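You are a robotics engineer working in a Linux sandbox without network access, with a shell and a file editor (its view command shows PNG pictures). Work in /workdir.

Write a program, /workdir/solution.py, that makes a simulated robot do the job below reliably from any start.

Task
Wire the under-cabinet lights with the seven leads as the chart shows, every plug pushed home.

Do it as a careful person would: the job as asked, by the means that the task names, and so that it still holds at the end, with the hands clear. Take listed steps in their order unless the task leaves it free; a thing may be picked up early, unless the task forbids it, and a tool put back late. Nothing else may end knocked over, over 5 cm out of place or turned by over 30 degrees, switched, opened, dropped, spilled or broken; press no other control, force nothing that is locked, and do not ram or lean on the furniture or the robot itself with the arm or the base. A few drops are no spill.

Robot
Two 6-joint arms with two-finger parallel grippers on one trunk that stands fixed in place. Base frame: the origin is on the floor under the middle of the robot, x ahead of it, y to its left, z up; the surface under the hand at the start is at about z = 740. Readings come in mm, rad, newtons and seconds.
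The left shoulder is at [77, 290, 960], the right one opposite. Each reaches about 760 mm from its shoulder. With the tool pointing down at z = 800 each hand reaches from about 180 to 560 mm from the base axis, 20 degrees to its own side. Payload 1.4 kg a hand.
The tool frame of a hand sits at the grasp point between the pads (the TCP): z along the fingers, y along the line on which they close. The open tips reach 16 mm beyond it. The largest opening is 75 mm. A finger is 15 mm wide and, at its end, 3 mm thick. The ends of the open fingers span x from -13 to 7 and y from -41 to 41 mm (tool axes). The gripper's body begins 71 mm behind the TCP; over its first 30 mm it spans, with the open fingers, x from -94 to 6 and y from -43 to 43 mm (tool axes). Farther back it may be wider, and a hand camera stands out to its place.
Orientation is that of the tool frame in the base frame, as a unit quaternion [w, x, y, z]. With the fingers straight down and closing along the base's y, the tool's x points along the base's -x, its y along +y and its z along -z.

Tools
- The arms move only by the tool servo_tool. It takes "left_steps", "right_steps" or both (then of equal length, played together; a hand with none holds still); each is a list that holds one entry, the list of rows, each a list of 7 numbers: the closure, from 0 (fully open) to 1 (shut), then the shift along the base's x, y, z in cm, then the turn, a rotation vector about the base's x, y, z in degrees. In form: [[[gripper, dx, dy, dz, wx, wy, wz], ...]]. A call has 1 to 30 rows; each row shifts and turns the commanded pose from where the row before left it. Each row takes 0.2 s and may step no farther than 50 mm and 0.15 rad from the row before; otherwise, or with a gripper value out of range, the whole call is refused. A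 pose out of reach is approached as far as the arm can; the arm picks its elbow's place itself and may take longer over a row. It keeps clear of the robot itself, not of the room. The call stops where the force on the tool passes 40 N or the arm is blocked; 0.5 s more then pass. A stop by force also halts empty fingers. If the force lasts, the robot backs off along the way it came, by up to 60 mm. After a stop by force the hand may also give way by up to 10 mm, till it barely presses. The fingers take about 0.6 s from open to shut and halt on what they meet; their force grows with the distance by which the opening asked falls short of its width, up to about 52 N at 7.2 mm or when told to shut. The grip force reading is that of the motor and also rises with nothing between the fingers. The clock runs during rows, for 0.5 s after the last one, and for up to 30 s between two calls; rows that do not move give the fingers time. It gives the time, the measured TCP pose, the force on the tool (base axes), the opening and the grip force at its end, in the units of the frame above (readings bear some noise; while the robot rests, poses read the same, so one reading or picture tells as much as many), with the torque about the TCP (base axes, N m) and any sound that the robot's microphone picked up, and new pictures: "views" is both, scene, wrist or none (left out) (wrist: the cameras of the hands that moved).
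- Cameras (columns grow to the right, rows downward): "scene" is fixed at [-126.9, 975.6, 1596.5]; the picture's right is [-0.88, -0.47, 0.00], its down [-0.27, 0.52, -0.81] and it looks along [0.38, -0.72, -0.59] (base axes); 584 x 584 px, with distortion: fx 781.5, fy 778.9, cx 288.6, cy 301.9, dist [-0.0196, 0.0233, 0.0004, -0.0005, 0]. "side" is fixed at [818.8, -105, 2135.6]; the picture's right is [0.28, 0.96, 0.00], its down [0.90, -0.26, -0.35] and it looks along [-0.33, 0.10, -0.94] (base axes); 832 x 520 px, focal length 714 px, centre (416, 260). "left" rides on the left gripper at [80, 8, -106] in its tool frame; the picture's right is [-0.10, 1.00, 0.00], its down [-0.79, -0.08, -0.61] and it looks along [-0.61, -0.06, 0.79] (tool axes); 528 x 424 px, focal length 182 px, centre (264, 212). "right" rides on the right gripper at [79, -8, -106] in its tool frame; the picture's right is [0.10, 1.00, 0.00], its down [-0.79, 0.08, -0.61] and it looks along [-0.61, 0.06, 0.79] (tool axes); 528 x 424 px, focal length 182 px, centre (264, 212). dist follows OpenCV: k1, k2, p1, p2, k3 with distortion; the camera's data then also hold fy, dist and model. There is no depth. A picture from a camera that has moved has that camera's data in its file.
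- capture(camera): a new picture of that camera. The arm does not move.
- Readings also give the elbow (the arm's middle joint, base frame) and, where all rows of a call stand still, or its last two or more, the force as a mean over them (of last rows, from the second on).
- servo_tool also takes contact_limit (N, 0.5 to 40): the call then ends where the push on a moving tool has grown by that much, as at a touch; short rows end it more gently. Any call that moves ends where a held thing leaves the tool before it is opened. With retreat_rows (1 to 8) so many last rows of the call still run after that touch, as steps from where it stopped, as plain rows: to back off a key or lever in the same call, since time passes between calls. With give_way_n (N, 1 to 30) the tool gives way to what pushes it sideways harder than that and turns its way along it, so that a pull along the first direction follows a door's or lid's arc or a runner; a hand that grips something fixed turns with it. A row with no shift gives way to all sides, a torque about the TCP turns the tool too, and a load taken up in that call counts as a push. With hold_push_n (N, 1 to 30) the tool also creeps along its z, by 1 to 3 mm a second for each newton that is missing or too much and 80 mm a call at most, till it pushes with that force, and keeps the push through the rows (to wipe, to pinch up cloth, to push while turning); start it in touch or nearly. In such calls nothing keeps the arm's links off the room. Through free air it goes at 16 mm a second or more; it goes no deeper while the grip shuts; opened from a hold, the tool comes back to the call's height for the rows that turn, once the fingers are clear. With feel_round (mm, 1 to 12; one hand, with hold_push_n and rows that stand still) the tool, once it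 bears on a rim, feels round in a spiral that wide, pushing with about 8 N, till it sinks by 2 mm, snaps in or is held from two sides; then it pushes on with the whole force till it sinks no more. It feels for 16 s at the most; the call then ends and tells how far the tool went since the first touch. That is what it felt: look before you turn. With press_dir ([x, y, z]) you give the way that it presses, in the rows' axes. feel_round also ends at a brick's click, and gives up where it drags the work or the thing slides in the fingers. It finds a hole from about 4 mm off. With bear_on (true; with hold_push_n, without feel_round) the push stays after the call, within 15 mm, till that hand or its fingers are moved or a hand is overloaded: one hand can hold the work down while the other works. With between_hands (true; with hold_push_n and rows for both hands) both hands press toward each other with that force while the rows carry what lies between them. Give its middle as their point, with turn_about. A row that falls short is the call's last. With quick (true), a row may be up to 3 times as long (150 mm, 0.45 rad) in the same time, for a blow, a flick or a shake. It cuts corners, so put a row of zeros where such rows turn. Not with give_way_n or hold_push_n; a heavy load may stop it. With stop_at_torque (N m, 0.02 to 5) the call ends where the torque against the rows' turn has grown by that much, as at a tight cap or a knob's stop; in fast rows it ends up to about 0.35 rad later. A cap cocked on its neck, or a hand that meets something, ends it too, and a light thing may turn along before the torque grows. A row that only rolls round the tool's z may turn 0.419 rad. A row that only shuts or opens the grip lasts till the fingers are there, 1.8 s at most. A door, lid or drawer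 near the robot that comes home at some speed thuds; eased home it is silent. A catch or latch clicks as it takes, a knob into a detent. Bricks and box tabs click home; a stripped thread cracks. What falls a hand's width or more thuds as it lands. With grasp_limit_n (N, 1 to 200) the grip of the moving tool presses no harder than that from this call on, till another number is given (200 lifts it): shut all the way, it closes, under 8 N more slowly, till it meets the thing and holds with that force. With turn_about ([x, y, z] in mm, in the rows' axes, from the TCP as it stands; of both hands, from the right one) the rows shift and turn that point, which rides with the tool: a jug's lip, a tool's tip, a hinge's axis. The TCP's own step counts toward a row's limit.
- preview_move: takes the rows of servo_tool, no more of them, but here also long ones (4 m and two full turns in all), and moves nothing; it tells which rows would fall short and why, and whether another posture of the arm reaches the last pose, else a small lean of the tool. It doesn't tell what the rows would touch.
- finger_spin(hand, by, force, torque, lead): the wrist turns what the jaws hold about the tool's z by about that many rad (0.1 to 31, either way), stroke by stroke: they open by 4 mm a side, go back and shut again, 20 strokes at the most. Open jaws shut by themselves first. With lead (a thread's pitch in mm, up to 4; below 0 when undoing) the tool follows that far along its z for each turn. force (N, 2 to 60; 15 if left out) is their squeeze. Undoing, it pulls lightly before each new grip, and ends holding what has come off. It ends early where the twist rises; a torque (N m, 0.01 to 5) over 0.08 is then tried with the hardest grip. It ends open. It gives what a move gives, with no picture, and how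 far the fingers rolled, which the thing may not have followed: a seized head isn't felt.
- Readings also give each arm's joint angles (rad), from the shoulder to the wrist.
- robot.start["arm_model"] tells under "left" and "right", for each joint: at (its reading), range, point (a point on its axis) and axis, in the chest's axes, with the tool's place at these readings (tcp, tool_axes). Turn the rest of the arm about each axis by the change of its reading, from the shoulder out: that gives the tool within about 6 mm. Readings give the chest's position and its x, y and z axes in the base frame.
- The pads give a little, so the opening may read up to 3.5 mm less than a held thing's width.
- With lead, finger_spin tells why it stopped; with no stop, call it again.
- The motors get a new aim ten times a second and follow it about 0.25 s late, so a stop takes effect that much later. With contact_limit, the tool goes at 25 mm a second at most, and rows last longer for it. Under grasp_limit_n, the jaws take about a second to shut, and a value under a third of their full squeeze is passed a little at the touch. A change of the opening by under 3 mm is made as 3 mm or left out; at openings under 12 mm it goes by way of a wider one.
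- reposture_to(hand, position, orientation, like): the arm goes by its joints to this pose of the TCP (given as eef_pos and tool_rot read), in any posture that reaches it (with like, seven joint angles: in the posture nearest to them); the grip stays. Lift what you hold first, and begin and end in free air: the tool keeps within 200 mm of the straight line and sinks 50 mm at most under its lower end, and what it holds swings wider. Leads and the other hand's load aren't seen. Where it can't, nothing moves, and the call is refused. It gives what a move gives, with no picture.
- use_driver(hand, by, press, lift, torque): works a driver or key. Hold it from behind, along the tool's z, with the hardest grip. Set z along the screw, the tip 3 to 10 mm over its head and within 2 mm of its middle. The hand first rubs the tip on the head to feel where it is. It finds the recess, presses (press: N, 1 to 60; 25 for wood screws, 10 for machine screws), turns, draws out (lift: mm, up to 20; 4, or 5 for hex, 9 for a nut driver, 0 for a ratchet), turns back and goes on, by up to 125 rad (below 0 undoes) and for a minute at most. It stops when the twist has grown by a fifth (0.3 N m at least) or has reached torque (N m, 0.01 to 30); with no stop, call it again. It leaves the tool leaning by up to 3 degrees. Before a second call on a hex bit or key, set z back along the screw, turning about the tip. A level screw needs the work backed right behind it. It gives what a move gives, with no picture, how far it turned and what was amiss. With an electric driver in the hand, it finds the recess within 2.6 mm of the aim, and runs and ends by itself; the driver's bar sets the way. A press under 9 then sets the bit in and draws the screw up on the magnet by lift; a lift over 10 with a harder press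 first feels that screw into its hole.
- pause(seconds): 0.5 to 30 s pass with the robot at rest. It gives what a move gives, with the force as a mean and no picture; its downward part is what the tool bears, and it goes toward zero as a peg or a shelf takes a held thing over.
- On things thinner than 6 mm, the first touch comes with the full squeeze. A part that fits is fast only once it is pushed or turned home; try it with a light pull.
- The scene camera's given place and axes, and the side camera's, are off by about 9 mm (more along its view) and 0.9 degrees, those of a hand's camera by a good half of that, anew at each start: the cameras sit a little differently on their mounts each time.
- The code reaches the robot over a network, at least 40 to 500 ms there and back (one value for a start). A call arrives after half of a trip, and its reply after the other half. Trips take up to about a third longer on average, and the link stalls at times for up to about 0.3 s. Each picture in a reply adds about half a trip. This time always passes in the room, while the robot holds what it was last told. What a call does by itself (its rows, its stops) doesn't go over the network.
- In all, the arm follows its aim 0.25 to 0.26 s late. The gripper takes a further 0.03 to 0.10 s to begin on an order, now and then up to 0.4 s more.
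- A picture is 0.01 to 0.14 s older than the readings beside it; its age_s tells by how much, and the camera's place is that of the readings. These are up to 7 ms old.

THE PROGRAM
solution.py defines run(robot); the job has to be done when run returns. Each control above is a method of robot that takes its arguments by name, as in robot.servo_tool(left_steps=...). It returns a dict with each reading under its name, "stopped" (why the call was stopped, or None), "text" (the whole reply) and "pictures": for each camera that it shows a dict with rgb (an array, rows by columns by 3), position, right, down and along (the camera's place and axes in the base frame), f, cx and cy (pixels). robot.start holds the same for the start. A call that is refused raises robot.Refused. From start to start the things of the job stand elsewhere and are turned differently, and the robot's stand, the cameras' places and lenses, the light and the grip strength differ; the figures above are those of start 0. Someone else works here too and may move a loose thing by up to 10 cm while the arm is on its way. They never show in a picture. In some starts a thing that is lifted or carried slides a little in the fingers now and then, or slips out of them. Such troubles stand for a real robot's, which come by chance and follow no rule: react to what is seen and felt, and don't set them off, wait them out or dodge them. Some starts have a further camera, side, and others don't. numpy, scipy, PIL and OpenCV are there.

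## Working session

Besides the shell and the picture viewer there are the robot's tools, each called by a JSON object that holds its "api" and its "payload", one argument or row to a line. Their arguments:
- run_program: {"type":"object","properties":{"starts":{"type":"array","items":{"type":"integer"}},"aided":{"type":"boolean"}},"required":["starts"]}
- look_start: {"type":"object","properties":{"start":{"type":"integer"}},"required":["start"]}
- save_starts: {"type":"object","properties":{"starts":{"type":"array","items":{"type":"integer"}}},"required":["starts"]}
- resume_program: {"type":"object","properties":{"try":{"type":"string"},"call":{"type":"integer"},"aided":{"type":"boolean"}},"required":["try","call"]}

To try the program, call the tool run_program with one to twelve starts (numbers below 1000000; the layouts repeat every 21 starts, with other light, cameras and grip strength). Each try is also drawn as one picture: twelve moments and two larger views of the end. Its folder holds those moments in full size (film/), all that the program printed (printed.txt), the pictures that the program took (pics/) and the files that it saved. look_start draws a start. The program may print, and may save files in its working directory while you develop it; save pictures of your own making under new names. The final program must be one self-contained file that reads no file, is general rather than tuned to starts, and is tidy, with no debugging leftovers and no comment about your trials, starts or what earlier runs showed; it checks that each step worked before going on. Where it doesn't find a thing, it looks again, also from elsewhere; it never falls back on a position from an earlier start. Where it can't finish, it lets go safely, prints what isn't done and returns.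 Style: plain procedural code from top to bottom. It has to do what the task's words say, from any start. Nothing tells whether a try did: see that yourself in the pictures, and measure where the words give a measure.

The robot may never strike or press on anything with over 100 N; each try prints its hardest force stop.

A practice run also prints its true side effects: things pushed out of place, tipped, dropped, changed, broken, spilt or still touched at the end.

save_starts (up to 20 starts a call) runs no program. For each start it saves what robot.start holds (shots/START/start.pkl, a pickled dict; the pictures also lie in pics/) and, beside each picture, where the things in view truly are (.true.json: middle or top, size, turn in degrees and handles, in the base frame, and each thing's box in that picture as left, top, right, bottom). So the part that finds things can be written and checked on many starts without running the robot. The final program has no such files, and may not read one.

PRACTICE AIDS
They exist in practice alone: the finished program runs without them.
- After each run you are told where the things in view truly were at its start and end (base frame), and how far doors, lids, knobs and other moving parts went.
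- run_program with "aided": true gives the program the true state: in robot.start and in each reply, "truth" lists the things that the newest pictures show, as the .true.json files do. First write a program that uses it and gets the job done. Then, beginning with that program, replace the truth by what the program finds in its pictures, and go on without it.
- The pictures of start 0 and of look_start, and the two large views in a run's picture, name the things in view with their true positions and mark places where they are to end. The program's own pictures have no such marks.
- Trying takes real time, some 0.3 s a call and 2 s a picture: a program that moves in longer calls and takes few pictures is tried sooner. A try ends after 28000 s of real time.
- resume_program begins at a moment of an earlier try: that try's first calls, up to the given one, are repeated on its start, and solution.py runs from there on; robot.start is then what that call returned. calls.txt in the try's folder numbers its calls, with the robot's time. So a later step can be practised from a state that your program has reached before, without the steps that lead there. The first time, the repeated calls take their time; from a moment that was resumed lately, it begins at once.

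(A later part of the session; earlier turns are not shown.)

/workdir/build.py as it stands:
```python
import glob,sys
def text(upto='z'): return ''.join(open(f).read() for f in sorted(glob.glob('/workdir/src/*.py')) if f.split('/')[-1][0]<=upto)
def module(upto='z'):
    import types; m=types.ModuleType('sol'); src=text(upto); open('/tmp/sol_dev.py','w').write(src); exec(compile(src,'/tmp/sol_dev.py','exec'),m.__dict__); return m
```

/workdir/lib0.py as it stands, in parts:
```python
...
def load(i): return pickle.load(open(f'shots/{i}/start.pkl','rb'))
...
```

View /workdir/v/a.png

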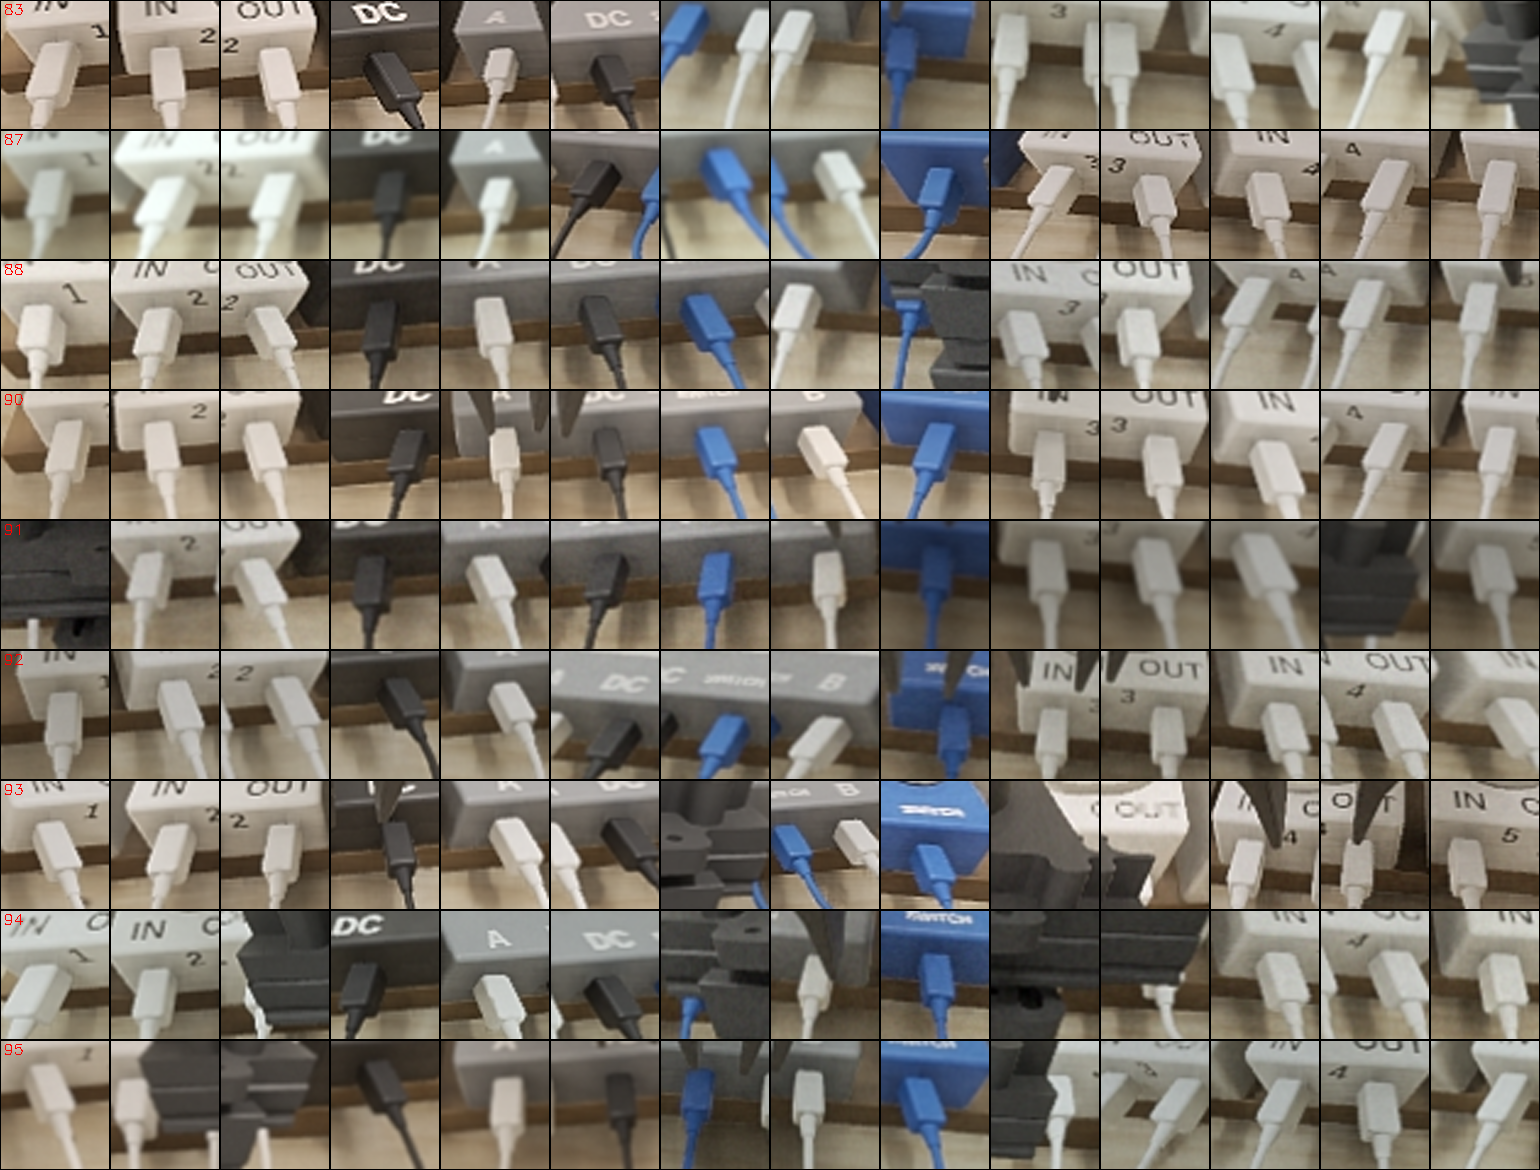

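View /workdir/v/b.png

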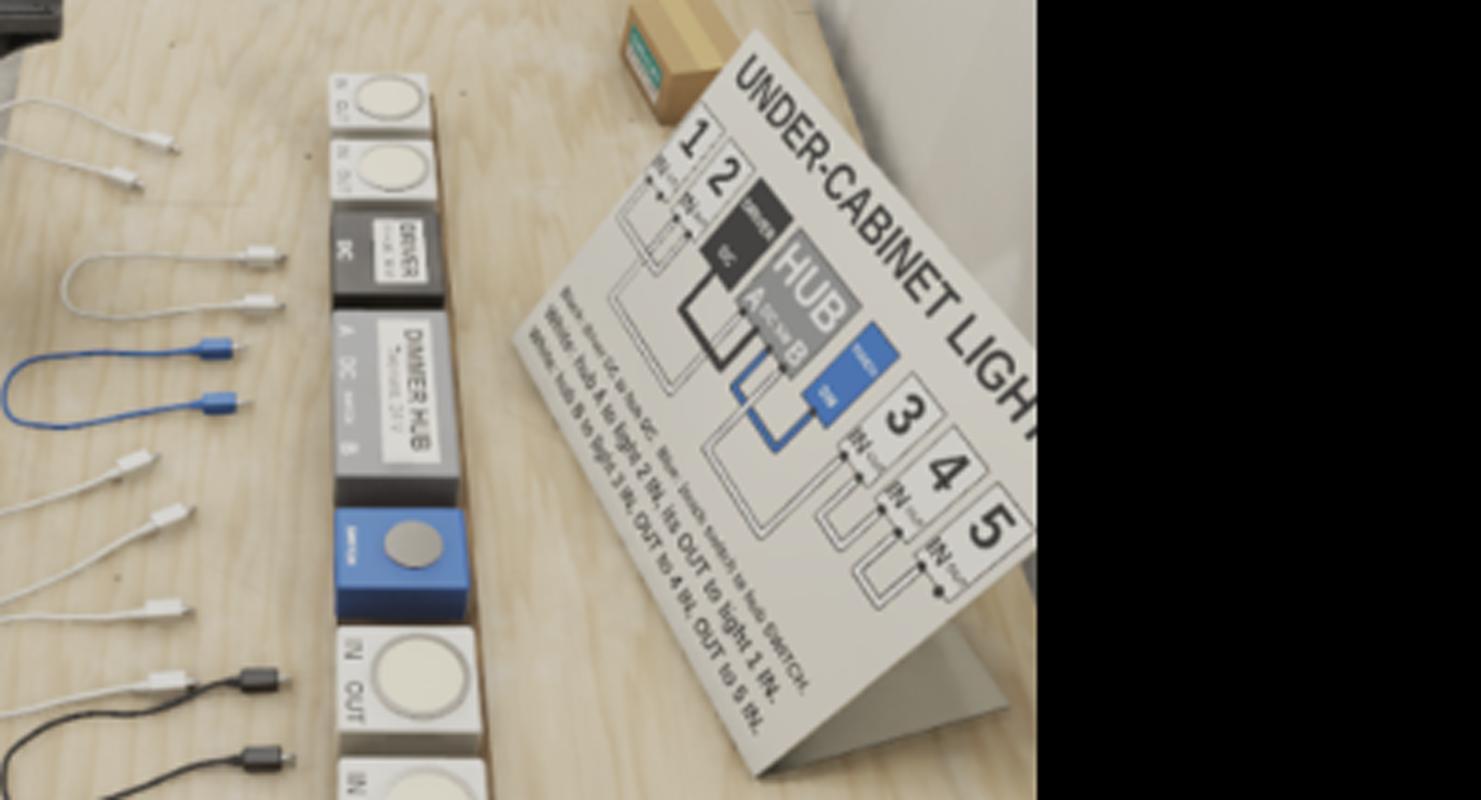

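{"api": "run_program", "payload": {
  "starts": [97,98,99,100,101,102,103,107,110,117],
  "aided": false
}}

```text
start 97: the program ran to its end; ended at 1366 s after 465 calls; force stops 0; side effects: none; picture: runs/045_start97/film.png
truly, at the start (base frame, mm): white lead middle [297.0, 243.0, 743.0]; white plug middle [391.0, 289.0, 747.0], turned -80.0 degrees; white plug middle [400.0, 230.0, 747.0], turned -80.0 degrees; white lead middle [238.0, 79.0, 743.0]; white plug middle [336.0, 119.0, 747.0], turned -85.0 degrees; white plug middle [342.0, 59.0, 747.0], turned -85.0 degrees; blue lead middle [343.0, -19.0, 743.0]; blue plug middle [452.0, -7.0, 747.0], turned -100.0 degrees; blue plug middle [442.0, -67.0, 747.0], turned -100.0 degrees; white lead middle [347.0, -148.0, 743.0]; white plug middle [449.0, -123.0, 747.0], turned -93.0 degrees; white plug middle [446.0, -183.0, 747.0], turned -93.0 degrees; white lead middle [284.0, -259.0, 743.0]; white plug middle [377.0, -208.0, 747.0], turned -78.0 degrees; white plug middle [389.0, -267.0, 747.0], turned -78.0 degrees; black lead middle [366.0, -364.0, 743.0]
truly, at the end (base frame, mm): white lead middle [415.0, 72.0, 762.0]; white plug middle [497.0, 183.0, 782.0], turned -90.0 degrees; white plug middle [497.0, -35.0, 782.0], turned -90.0 degrees; white lead middle [401.0, 210.0, 761.0]; white plug middle [497.0, 280.0, 782.0], turned -90.0 degrees; white plug middle [497.0, 143.0, 782.0], turned -90.0 degrees; blue lead middle [398.0, -180.0, 761.0]; blue plug middle [499.0, -115.0, 782.0], turned -90.0 degrees; blue plug middle [499.0, -242.0, 782.0], turned -90.0 degrees; white lead middle [406.0, -239.0, 761.0]; white plug middle [497.0, -155.0, 782.0], turned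 -90.0 degrees; white plug middle [497.0, -326.0, 782.0], turned -90.0 degrees; white lead middle [398.0, -399.0, 761.0]; white plug middle [497.0, -366.0, 782.0], turned -90.0 degrees; white plug middle [497.0, -423.0, 782.0], turned -90.0 degrees; black lead middle [404.0, -14.0, 773.0]

start 98: the program ran to its end; ended at 2626 s after 1251 calls; force stops 0; side effects: none; picture: runs/045_start98/film.png
truly, at the start (base frame, mm): white lead middle [321.0, 316.0, 743.0]; white plug middle [408.0, 373.0, 747.0], turned -74.0 degrees; white plug middle [425.0, 315.0, 747.0], turned -74.0 degrees; white lead middle [307.0, 205.0, 743.0]; white plug middle [395.0, 265.0, 747.0], turned -72.0 degrees; white plug middle [412.0, 207.0, 747.0], turned -72.0 degrees; blue lead middle [294.0, 111.0, 744.0]; blue plug middle [403.0, 146.0, 747.0], turned -84.0 degrees; blue plug middle [393.0, 101.0, 747.0], turned -79.0 degrees; white lead middle [325.0, 40.0, 744.0]; white plug middle [430.0, 32.0, 747.0], turned -109.0 degrees; white plug middle [406.0, -24.0, 747.0], turned -111.0 degrees; white lead middle [308.0, -45.0, 743.0]; white plug middle [410.0, -75.0, 747.0], turned -124.0 degrees; white plug middle [377.0, -125.0, 747.0], turned -124.0 degrees; black lead middle [317.0, -223.0, 743.0]
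truly, at the end (base frame, mm): white lead middle [403.0, 363.0, 760.0]; white plug middle [497.0, 430.0, 782.0], turned -89.0 degrees; white plug middle [497.0, 293.0, 782.0], turned -90.0 degrees; white lead middle [411.0, 223.0, 763.0]; white plug middle [497.0, 333.0, 782.0], turned -90.0 degrees; white plug middle [497.0, 115.0, 782.0], turned -91.0 degrees; blue lead middle [470.0, 10.0, 774.0]; blue plug middle [495.0, 35.0, 781.0], turned 90.0 degrees; blue plug middle [499.0, -92.0, 782.0], turned -90.0 degrees; white lead middle [410.0, -69.0, 787.0]; white plug middle [497.0, -5.0, 781.0], turned -90.0 degrees; white plug middle [496.0, -176.0, 782.0], turned -91.0 degrees; white lead middle [398.0, -247.0, 761.0]; white plug middle [497.0, -216.0, 782.0], turned -90.0 degrees; white plug middle [497.0, -273.0, 782.0], turned -90.0 degrees; black lead middle [398.0, 139.0, 760.0]

start 99: the program ran to its end; ended at 1202 s after 475 calls; force stops 0; side effects: none; picture: runs/045_start99/film.png
truly, at the start (base frame, mm): white lead middle [307.0, 315.0, 743.0]; white plug middle [404.0, 352.0, 747.0], turned -86.0 degrees; white plug middle [408.0, 292.0, 747.0], turned -86.0 degrees; white lead middle [393.0, 129.0, 744.0]; white plug middle [454.0, 216.0, 747.0], turned -52.0 degrees; white plug middle [491.0, 169.0, 747.0], turned -52.0 degrees; blue lead middle [350.0, 102.0, 743.0]; blue plug middle [459.0, 93.0, 747.0], turned -109.0 degrees; blue plug middle [440.0, 36.0, 747.0], turned -109.0 degrees; white lead middle [375.0, -115.0, 743.0]; white plug middle [450.0, -43.0, 747.0], turned -63.0 degrees; white plug middle [477.0, -96.0, 747.0], turned -63.0 degrees; white lead middle [393.0, -184.0, 744.0]; white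 plug middle [490.0, -141.0, 747.0], turned -81.0 degrees; white plug middle [499.0, -201.0, 747.0], turned -81.0 degrees; black lead middle [294.0, -263.0, 743.0]
truly, at the end (base frame, mm): white lead middle [465.0, 172.0, 760.0]; white plug middle [547.0, 283.0, 782.0], turned -90.0 degrees; white plug middle [547.0, 65.0, 782.0], turned -90.0 degrees; white lead middle [468.0, 315.0, 763.0]; white plug middle [547.0, 243.0, 782.0], turned -90.0 degrees; white plug middle [547.0, 380.0, 782.0], turned -90.0 degrees; blue lead middle [453.0, -80.0, 779.0]; blue plug middle [549.0, -15.0, 782.0], turned 90.0 degrees; blue plug middle [549.0, -142.0, 782.0], turned 63.0 degrees; white lead middle [457.0, -142.0, 760.0]; white plug middle [547.0, -55.0, 782.0], turned -90.0 degrees; white plug middle [547.0, -226.0, 782.0], turned -90.0 degrees; white lead middle [448.0, -293.0, 762.0]; white plug middle [547.0, -266.0, 782.0], turned -90.0 degrees; white plug middle [547.0, -323.0, 782.0], turned -90.0 degrees; black lead middle [448.0, 89.0, 761.0]

start 100: the program ran to its end; ended at 1296 s after 542 calls; force stops 0; side effects: none; picture: runs/045_start100/film.png
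truly, at the start (base frame, mm): white lead middle [391.0, 361.0, 743.0]; white plug middle [453.0, 445.0, 747.0], turned -53.0 degrees; white plug middle [489.0, 397.0, 747.0], turned -53.0 degrees; white lead middle [376.0, 183.0, 743.0]; white plug middle [452.0, 254.0, 747.0], turned -58.0 degrees; white plug middle [483.0, 203.0, 747.0], turned -58.0 degrees; blue lead middle [332.0, 73.0, 743.0]; blue plug middle [409.0, 152.0, 747.0], turned -60.0 degrees; blue plug middle [438.0, 100.0, 747.0], turned -60.0 degrees; white lead middle [418.0, -12.0, 743.0]; white plug middle [520.0, 10.0, 747.0], turned -94.0 degrees; white plug middle [515.0, -50.0, 747.0], turned -95.0 degrees; white lead middle [281.0, -29.0, 743.0]; white plug middle [382.0, 4.0, 747.0], turned -88.0 degrees; white plug middle [384.0, -56.0, 747.0], turned -89.0 degrees; black lead middle [410.0, -231.0, 743.0]
truly, at the end (base frame, mm): white lead middle [453.0, 360.0, 760.0]; white plug middle [547.0, 430.0, 782.0], turned -89.0 degrees; white plug middle [547.0, 293.0, 782.0], turned -90.0 degrees; white lead middle [461.0, 227.0, 762.0]; white plug middle [547.0, 333.0, 782.0], turned -89.0 degrees; white plug middle [546.0, 115.0, 782.0], turned -91.0 degrees; blue lead middle [448.0, -32.0, 761.0]; blue plug middle [549.0, 35.0, 782.0], turned -90.0 degrees; blue plug middle [549.0, -92.0, 782.0], turned -90.0 degrees; white lead middle [457.0, -91.0, 761.0]; white plug middle [547.0, -5.0, 782.0], turned -90.0 degrees; white plug middle [547.0, -176.0, 782.0], turned -90.0 degrees; white lead middle [448.0, -249.0, 761.0]; white plug middle [547.0, -216.0, 782.0], turned -90.0 degrees; white plug middle [547.0, -273.0, 782.0], turned -90.0 degrees; black lead middle [448.0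, 139.0, 760.0]

start 101: the program ran to its end; ended at 1409 s after 577 calls; force stops 0; side effects: none; picture: runs/045_start101/film.png
truly, at the start (base frame, mm): white lead middle [324.0, 329.0, 743.0]; white plug middle [419.0, 373.0, 747.0], turned -81.0 degrees; white plug middle [428.0, 314.0, 747.0], turned -81.0 degrees; white lead middle [361.0, 177.0, 745.0]; white plug middle [438.0, 258.0, 747.0], turned -58.0 degrees; white plug middle [455.0, 204.0, 747.0], turned -54.0 degrees; blue lead middle [380.0, 127.0, 744.0]; blue plug middle [491.0, 139.0, 747.0], turned -99.0 degrees; blue plug middle [478.0, 79.0, 747.0], turned -100.0 degrees; white lead middle [366.0, 63.0, 744.0]; white plug middle [466.0, 35.0, 747.0], turned -121.0 degrees; white plug middle [435.0, -16.0, 747.0], turned -124.0 degrees; white lead middle [342.0, -152.0, 743.0]; white plug middle [437.0, -104.0, 747.0], turned -80.0 degrees; white plug middle [447.0, -163.0, 747.0], turned -80.0 degrees; black lead middle [311.0, -290.0, 743.0]
truly, at the end (base frame, mm): white lead middle [453.0, 364.0, 760.0]; white plug middle [547.0, 430.0, 782.0], turned -90.0 degrees; white plug middle [547.0, 293.0, 782.0], turned -90.0 degrees; white lead middle [462.0, 223.0, 762.0]; white plug middle [547.0, 333.0, 782.0], turned -90.0 degrees; white plug middle [547.0, 115.0, 782.0], turned -91.0 degrees; blue lead middle [448.0, -34.0, 759.0]; blue plug middle [549.0, 35.0, 782.0], turned -90.0 degrees; blue plug middle [549.0, -92.0, 782.0], turned -90.0 degrees; white lead middle [457.0, -85.0, 760.0]; white plug middle [547.0, -5.0, 782.0], turned -90.0 degrees; white plug middle [547.0, -176.0, 782.0], turned -91.0 degrees; white lead middle [448.0, -248.0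, 761.0]; white plug middle [547.0, -216.0, 782.0], turned -90.0 degrees; white plug middle [547.0, -273.0, 782.0], turned -90.0 degrees; black lead middle [448.0, 139.0, 761.0]

start 102: the program ran to its end; ended at 1298 s after 492 calls; force stops 0; side effects: none; picture: runs/045_start102/film.png
truly, at the start (base frame, mm): white lead middle [328.0, 393.0, 743.0]; white plug middle [433.0, 398.0, 747.0], turned -104.0 degrees; white plug middle [418.0, 339.0, 747.0], turned -104.0 degrees; white lead middle [357.0, 270.0, 743.0]; white plug middle [459.0, 299.0, 747.0], turned -91.0 degrees; white plug middle [458.0, 239.0, 747.0], turned -91.0 degrees; blue lead middle [331.0, 171.0, 743.0]; blue plug middle [440.0, 182.0, 747.0], turned -100.0 degrees; blue plug middle [429.0, 123.0, 747.0], turned -100.0 degrees; white lead middle [411.0, 46.0, 743.0]; white plug middle [510.0, 79.0, 747.0], turned -88.0 degrees; white plug middle [512.0, 19.0, 747.0], turned -88.0 degrees; white lead middle [322.0, -134.0, 743.0]; white plug middle [425.0, -110.0, 747.0], turned -94.0 degrees; white plug middle [421.0, -170.0, 747.0], turned -94.0 degrees; black lead middle [392.0, -322.0, 745.0]
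truly, at the end (base frame, mm): white lead middle [466.0, 220.0, 761.0]; white plug middle [547.0, 333.0, 782.0], turned -90.0 degrees; white plug middle [547.0, 115.0, 782.0], turned -90.0 degrees; white lead middle [468.0, 366.0, 764.0]; white plug middle [547.0, 293.0, 782.0], turned -91.0 degrees; white plug middle [547.0, 430.0, 782.0], turned -90.0 degrees; blue lead middle [448.0, -32.0, 761.0]; blue plug middle [549.0, 35.0, 782.0], turned -90.0 degrees; blue plug middle [549.0, -92.0, 782.0], turned -90.0 degrees; white lead middle [456.0, -92.0, 761.0]; white plug middle [547.0, -5.0, 782.0], turned -90.0 degrees; white plug middle [547.0, -176.0, 782.0], turned -90.0 degrees; white lead middle [448.0, -248.0, 760.0]; white plug middle [546.0, -216.0, 781.0], turned -90.0 degrees; white plug middle [547.0, -273.0, 782.0], turned -90.0 degrees; black lead middle [464.0, 155.0, 768.0]

start 103: the program ran to its end; ended at 1173 s after 474 calls; force stops 0; side effects: none; picture: runs/045_start103/film.png
truly, at the start (base frame, mm): white lead middle [313.0, 259.0, 743.0]; white plug middle [416.0, 251.0, 747.0], turned -111.0 degrees; white plug middle [395.0, 195.0, 747.0], turned -111.0 degrees; white lead middle [336.0, 117.0, 743.0]; white plug middle [439.0, 91.0, 747.0], turned -120.0 degrees; white plug middle [409.0, 40.0, 747.0], turned -120.0 degrees; blue lead middle [419.0, 11.0, 744.0]; blue plug middle [506.0, 84.0, 747.0], turned -97.0 degrees; blue plug middle [499.0, 25.0, 747.0], turned -97.0 degrees; white lead middle [400.0, -77.0, 743.0]; white plug middle [503.0, -86.0, 747.0], turned -112.0 degrees; white plug middle [481.0, -141.0, 747.0], turned -112.0 degrees; white lead middle [348.0, -270.0, 743.0];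 white plug middle [452.0, -248.0, 747.0], turned -95.0 degrees; white plug middle [447.0, -308.0, 747.0], turned -95.0 degrees; black lead middle [382.0, -383.0, 743.0]
truly, at the end (base frame, mm): white lead middle [453.0, 210.0, 760.0]; white plug middle [547.0, 280.0, 782.0], turned -90.0 degrees; white plug middle [547.0, 143.0, 782.0], turned -90.0 degrees; white lead middle [461.0, 73.0, 764.0]; white plug middle [547.0, 183.0, 782.0], turned -90.0 degrees; white plug middle [547.0, -35.0, 782.0], turned -90.0 degrees; blue lead middle [458.0, -210.0, 763.0]; blue plug middle [549.0, -115.0, 782.0], turned -90.0 degrees; blue plug middle [549.0, -242.0, 782.0], turned -90.0 degrees; white lead middle [457.0, -242.0, 760.0]; white plug middle [547.0, -155.0, 782.0], turned -90.0 degrees; white plug middle [547.0, -326.0, 782.0], turned -90.0 degrees; white lead middle [448.0, -397.0, 761.0]; white plug middle [547.0, -366.0, 782.0], turned -90.0 degrees; white plug middle [547.0, -423.0, 782.0], turned -90.0 degrees; black lead middle [448.0, -11.0, 761.0]

start 107: the program ran to its end; ended at 1342 s after 477 calls; force stops 0; side effects: none; picture: runs/045_start107/film.png
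truly, at the start (base frame, mm): white lead middle [393.0, 239.0, 743.0]; white plug middle [494.0, 264.0, 747.0], turned -93.0 degrees; white plug middle [491.0, 204.0, 747.0], turned -93.0 degrees; white lead middle [404.0, 53.0, 743.0]; white plug middle [495.0, 109.0, 747.0], turned -77.0 degrees; white plug middle [510.0, 51.0, 747.0], turned -76.0 degrees; blue lead middle [360.0, -31.0, 743.0]; blue plug middle [470.0, -30.0, 747.0], turned -102.0 degrees; blue plug middle [458.0, -62.0, 747.0], turned -94.0 degrees; white lead middle [396.0, -151.0, 743.0]; white plug middle [500.0, -148.0, 747.0], turned -105.0 degrees; white plug middle [485.0, -206.0, 747.0], turned -105.0 degrees; white lead middle [307.0, -175.0, 744.0]; white plug middle [416.0, -169.0, 747.0], turned -100.0 degrees; white plug middle [396.0, -223.0, 747.0], turned -101.0 degrees; black lead middle [323.0, -410.0, 743.0]
truly, at the end (base frame, mm): white lead middle [453.0, 210.0, 761.0]; white plug middle [547.0, 280.0, 782.0], turned -89.0 degrees; white plug middle [547.0, 143.0, 782.0], turned -90.0 degrees; white lead middle [461.0, 73.0, 764.0]; white plug middle [547.0, 183.0, 782.0], turned -89.0 degrees; white plug middle [547.0, -35.0, 782.0], turned -91.0 degrees; blue lead middle [448.0, -180.0, 761.0]; blue plug middle [549.0, -115.0, 782.0], turned -90.0 degrees; blue plug middle [549.0, -242.0, 782.0], turned -90.0 degrees; white lead middle [457.0, -241.0, 761.0]; white plug middle [547.0, -155.0, 782.0], turned -90.0 degrees; white plug middle [547.0, -326.0, 782.0], turned -90.0 degrees; white lead middle [448.0, -396.0, 761.0]; white plug middle [547.0, -366.0, 782.0], turned -90.0 degrees; white plug middle [547.0, -423.0, 782.0], turned -90.0 degrees; black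 lead middle [448.0, -11.0, 761.0]

start 110: the program ran to its end; ended at 1232 s after 531 calls; force stops 0; side effects: none; picture: runs/045_start110/film.png
truly, at the start (base frame, mm): white lead middle [298.0, 297.0, 743.0]; white plug middle [402.0, 286.0, 747.0], turned -113.0 degrees; white plug middle [379.0, 231.0, 747.0], turned -113.0 degrees; white lead middle [352.0, 158.0, 743.0]; white plug middle [458.0, 151.0, 747.0], turned -110.0 degrees; white plug middle [437.0, 95.0, 747.0], turned -110.0 degrees; blue lead middle [368.0, 10.0, 743.0]; blue plug middle [477.0, 24.0, 747.0], turned -99.0 degrees; blue plug middle [468.0, -35.0, 747.0], turned -99.0 degrees; white lead middle [380.0, -97.0, 743.0]; white plug middle [483.0, -77.0, 747.0], turned -96.0 degrees; white plug middle [477.0, -137.0, 747.0], turned -96.0 degrees; white lead middle [300.0, -172.0, 743.0]; white plug middle [386.0, -110.0, 747.0], turned -70.0 degrees; white plug middle [406.0, -166.0, 747.0], turned -71.0 degrees; black lead middle [288.0, -334.0, 743.0]
truly, at the end (base frame, mm): white lead middle [453.0, 264.0, 761.0]; white plug middle [547.0, 330.0, 782.0], turned -90.0 degrees; white plug middle [547.0, 193.0, 782.0], turned -90.0 degrees; white lead middle [463.0, 127.0, 761.0]; white plug middle [547.0, 233.0, 782.0], turned -89.0 degrees; white plug middle [547.0, 15.0, 782.0], turned -90.0 degrees; blue lead middle [448.0, -130.0, 761.0]; blue plug middle [549.0, -65.0, 782.0], turned -90.0 degrees; blue plug middle [549.0, -192.0, 782.0], turned -90.0 degrees; white lead middle [456.0, -188.0, 761.0]; white plug middle [547.0, -105.0, 782.0], turned -90.0 degrees; white plug middle [547.0, -276.0, 782.0], turned -91.0 degrees; white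 lead middle [448.0, -346.0, 761.0]; white plug middle [547.0, -316.0, 782.0], turned -90.0 degrees; white plug middle [547.0, -373.0, 782.0], turned -90.0 degrees; black lead middle [464.0, 44.0, 764.0]

start 117: the program ran to its end; ended at 1219 s after 463 calls; force stops 0; side effects: none; picture: runs/045_start117/film.png
truly, at the start (base frame, mm): white lead middle [357.0, 372.0, 743.0]; white plug middle [450.0, 419.0, 747.0], turned -80.0 degrees; white plug middle [461.0, 360.0, 747.0], turned -80.0 degrees; white lead middle [290.0, 169.0, 743.0]; white plug middle [376.0, 231.0, 747.0], turned -70.0 degrees; white plug middle [396.0, 175.0, 747.0], turned -70.0 degrees; blue lead middle [334.0, 47.0, 743.0]; blue plug middle [440.0, 76.0, 747.0], turned -91.0 degrees; blue plug middle [439.0, 16.0, 747.0], turned -91.0 degrees; white lead middle [343.0, -45.0, 743.0]; white plug middle [442.0, -14.0, 747.0], turned -90.0 degrees; white plug middle [443.0, -74.0, 747.0], turned -90.0 degrees; white lead middle [309.0, -186.0, 743.0]; white plug middle [411.0, -157.0, 747.0], turned -91.0 degrees; white plug middle [410.0, -217.0, 747.0], turned -91.0 degrees; black lead middle [287.0, -356.0, 744.0]
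truly, at the end (base frame, mm): white lead middle [403.0, 311.0, 761.0]; white plug middle [497.0, 380.0, 782.0], turned -90.0 degrees; white plug middle [497.0, 243.0, 782.0], turned -90.0 degrees; white lead middle [412.0, 177.0, 759.0]; white plug middle [496.0, 283.0, 781.0], turned -89.0 degrees; white plug middle [497.0, 65.0, 782.0], turned -90.0 degrees; blue lead middle [398.0, -80.0, 761.0]; blue plug middle [499.0, -15.0, 782.0], turned -90.0 degrees; blue plug middle [499.0, -142.0, 782.0], turned -90.0 degrees; white lead middle [407.0, -138.0, 761.0]; white plug middle [497.0, -55.0, 782.0], turned -90.0 degrees; white plug middle [497.0, -226.0, 782.0], turned -90.0 degrees; white lead middle [398.0, -297.0, 761.0]; white plug middle [497.0, -266.0, 782.0], turned -90.0 degrees; white plug middle [497.0, -323.0, 782.0], turned -90.0 degrees; black lead middle [404.0, 97.0, 774.0]
```

View /workdir/v/a.png

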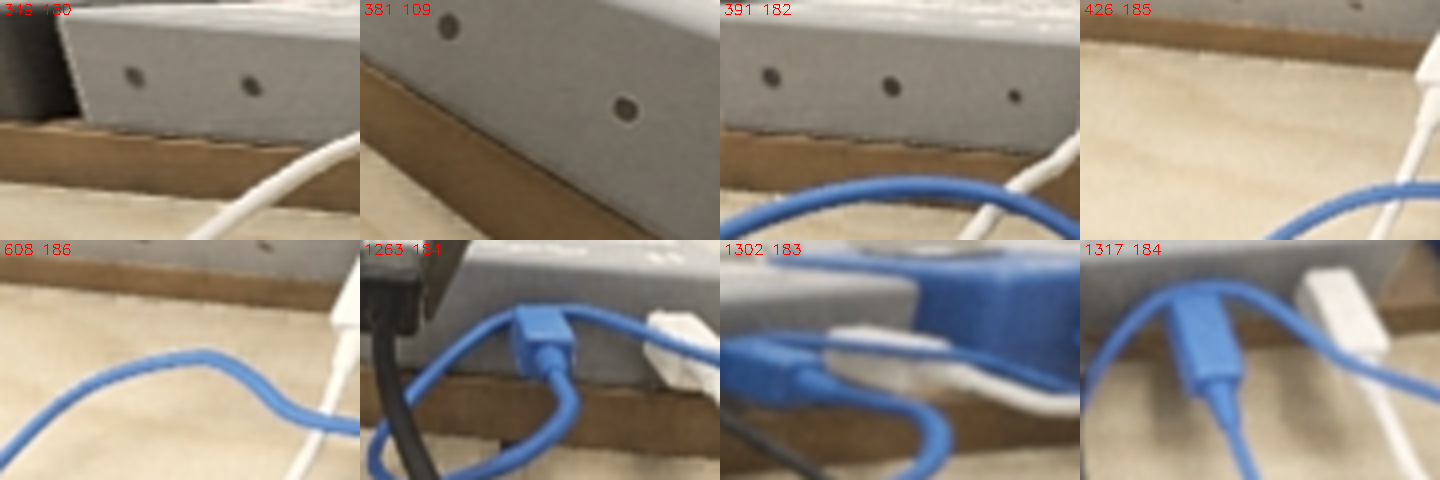

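```bash
cd /workdir; cat > t31.py <<'EOF'
import glob,json,numpy as np,cv2,sys
d=sys.argv[1]; P=np.array([float(sys.argv[2]),float(sys.argv[3]),782.]); out=[]
for f in sorted(glob.glob(f'runs/{d}/pics/*t.json'),key=lambda f:int(f.split('/')[-1].split('_')[0])):
    j=json.load(open(f)); n=int(f.split('/')[-1].split('_')[0]); p=np.array(j['position'])
    if abs(p[1]-P[1])<25 and p[0]>P[0]-75 and p[2]>880 and p[2]<965 and j['along'][2]<-.97: out.append((n,f,p.round()))
print([(n,int(p[0]),int(p[2])) for n,f,p in out])
T=[]
for n,f,p in out[:int(sys.argv[4])]:
    t=cv2.imread(f[:-4]+'png')[110:290,144:384][::-1,::-1].copy(); cv2.putText(t,str(n),(3,14),0,.5,(0,0,255)); T.append(t)
T+=[T[0]*0]*(-len(T)%6); cv2.imwrite('v/a.png',np.vstack([np.hstack(T[i:i+6]) for i in range(0,len(T),6)]))
EOF
python t31.py 045_start98 490 35 24
```

```text
[]Traceback (most recent call last):
  File "/workdir/t31.py", line 10, in <module>
    T+=[T[0]*0]*(-len(T)%6); cv2.imwrite('v/a.png',np.vstack([np.hstack(T[i:i+6]) for i in range(0,len(T),6)]))
        ~^^^
IndexError: list index out of range
```

View /workdir/v/a.png

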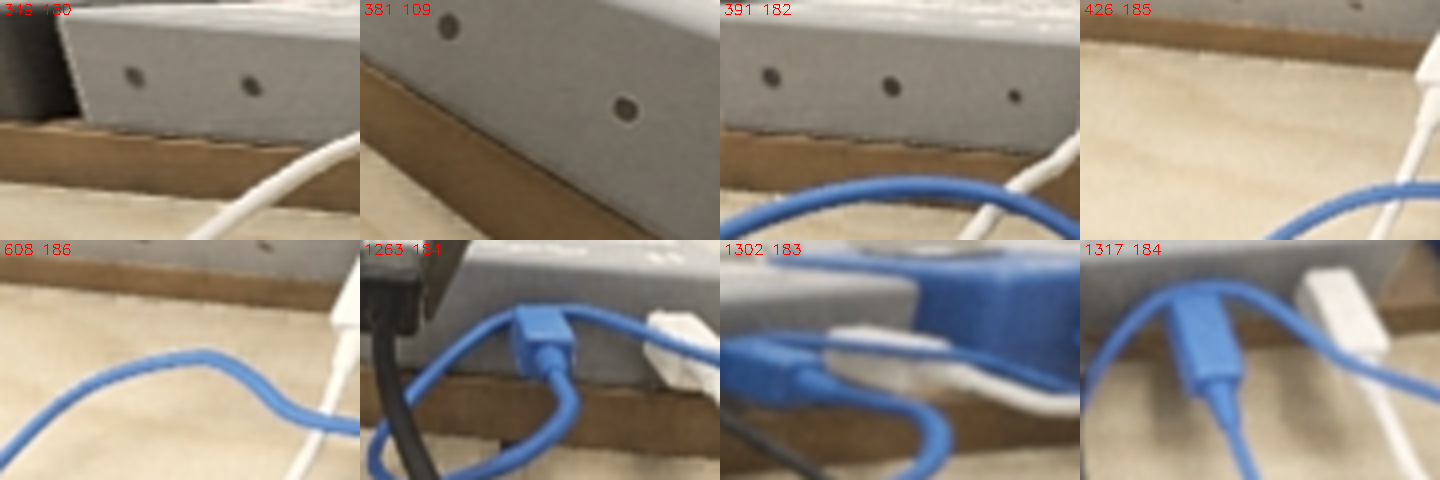

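```bash
cd /workdir && sed -i "s/if abs(p\[1\]-P\[1\])<25 .*: out/if abs(p[1]-P[1])<30 and P[0]-230<p[0]<P[0]-140 and p[2]<880 and j['along'][2]>-.5 and j['along'][0]>.85: out/; s/\[110:290,144:384\]/[90:290,144:384]/" t31.py && python t31.py 045_start98 490 35 24
```

```text
[(506, 311, 831), (532, 310, 858), (560, 310, 836), (618, 310, 856), (655, 309, 833), (699, 310, 861), (764, 310, 831), (810, 309, 853), (859, 310, 838), (886, 311, 857), (935, 311, 832), (982, 318, 877), (1045, 309, 831), (1093, 310, 858), (1138, 310, 832)]
```

View /workdir/v/a.png

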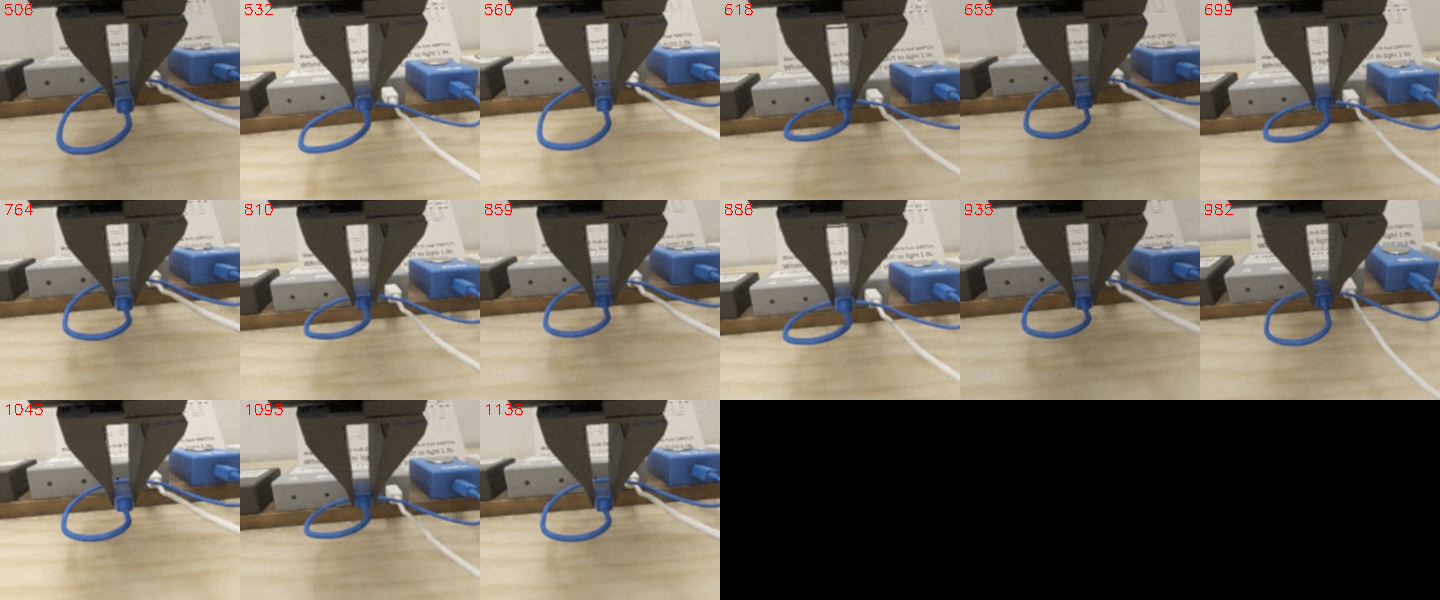

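```bash
cd /workdir; cmp solution.py sol_045.py && echo same; wc -l solution.py src/*; ls tries 2>/dev/null | tail -15; ls
```

```text
same
  1793 solution.py
   245 src/a_core.py
   266 src/b_batten.py
   142 src/c_motion.py
   379 src/d_leads.py
   359 src/e_handling.py
   402 src/f_plan.py
  3586 total
__pycache__
bfit.pkl
bfit.py
bfit2.pkl
bias.py
build.py
depth.pkl
dev.py
ed.py
endv.py
exp.py
exp2.py
fn.sh
kfit.py
kfit2.py
kin.py
lg.sh
lib0.py
lint.py
mem.log
mk.py
mont.py
pfit.py
pics
ps.py
pu.py
runs
sc.py
sfm.py
shots
sm.py
sol_034.py
sol_044.py
sol_045.py
solution.py
src
src_023
src_029
src_030
src_039
src_044
start0
stub.py
t1.py
t10.py
t11.py
t12.py
t13.py
t14.py
t15.py
t16.py
t17.py
t18.py
t19.py
t2.py
t20.py
t21.py
t22.py
t23.py
t24.py
t25.py
t26.py
t27.py
t28.py
t29.py
t3.py
t30.py
t31.py
t4.py
t5.py
t6.py
t7.py
t8.py
t9.py
trace_.py
v
zoom.py
```

```bash
cd /workdir; cat endv.py; python endv.py 045 97:497:-95 98:497:55 99:547:5 100:547:55 101:547:55 102:547:55 103:547:-95 107:547:-95 110:547:-45 117:497:5
```

```text
"""endv.py RUNNO hubx:huby ... : rectified strip of the sockets from the last survey, one row per start"""
import sys,glob,json,numpy as np,cv2
sys.path.insert(0,'/workdir')
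import build; S=build.module()
rows=[]
for arg in sys.argv[2:]:
    s,x,y=arg.split(':'); x,y=float(x)+14.3,float(y); d=f'runs/{sys.argv[1]}_start{s}'
    F=sorted(glob.glob(d+'/pics/*t.json'),key=lambda f:int(f.split('/')[-1].split('_')[0]))[-14:]
    T=[]
    for name in sorted((n for j in S.JOINS for n in j[1:]),key=lambda n:-S.SOCKETS[n]):
        P=np.array([x-12,y+S.SOCKETS[name],782.]); C=[]
        for f in F:
            j=json.load(open(f)); v=P-j['position']; z=v@j['along']; u=np.array([v@j['right'],v@j['down']])*j['f']/z+[j['cx'],j['cy']]
            if z>50 and 30<u[0]<500 and 30<u[1]<395 and not(u[1]>190 and 190<u[0]<340): C.append((np.linalg.norm(v)+abs(v[1]),f,tuple(u)))
        _,f,u=min(C); t=cv2.getRectSubPix(cv2.imread(f[:-4]+'png'),(44,52),u)
        T.append(cv2.copyMakeBorder(cv2.resize(t,(108,128),interpolation=cv2.INTER_CUBIC)[::-1,::-1],1,1,1,1,0))
    r=np.hstack(T); cv2.putText(r,s,(3,14),0,.5,(0,0,255)); rows.append(r)
cv2.imwrite('v/a.png',np.vstack(rows))
```

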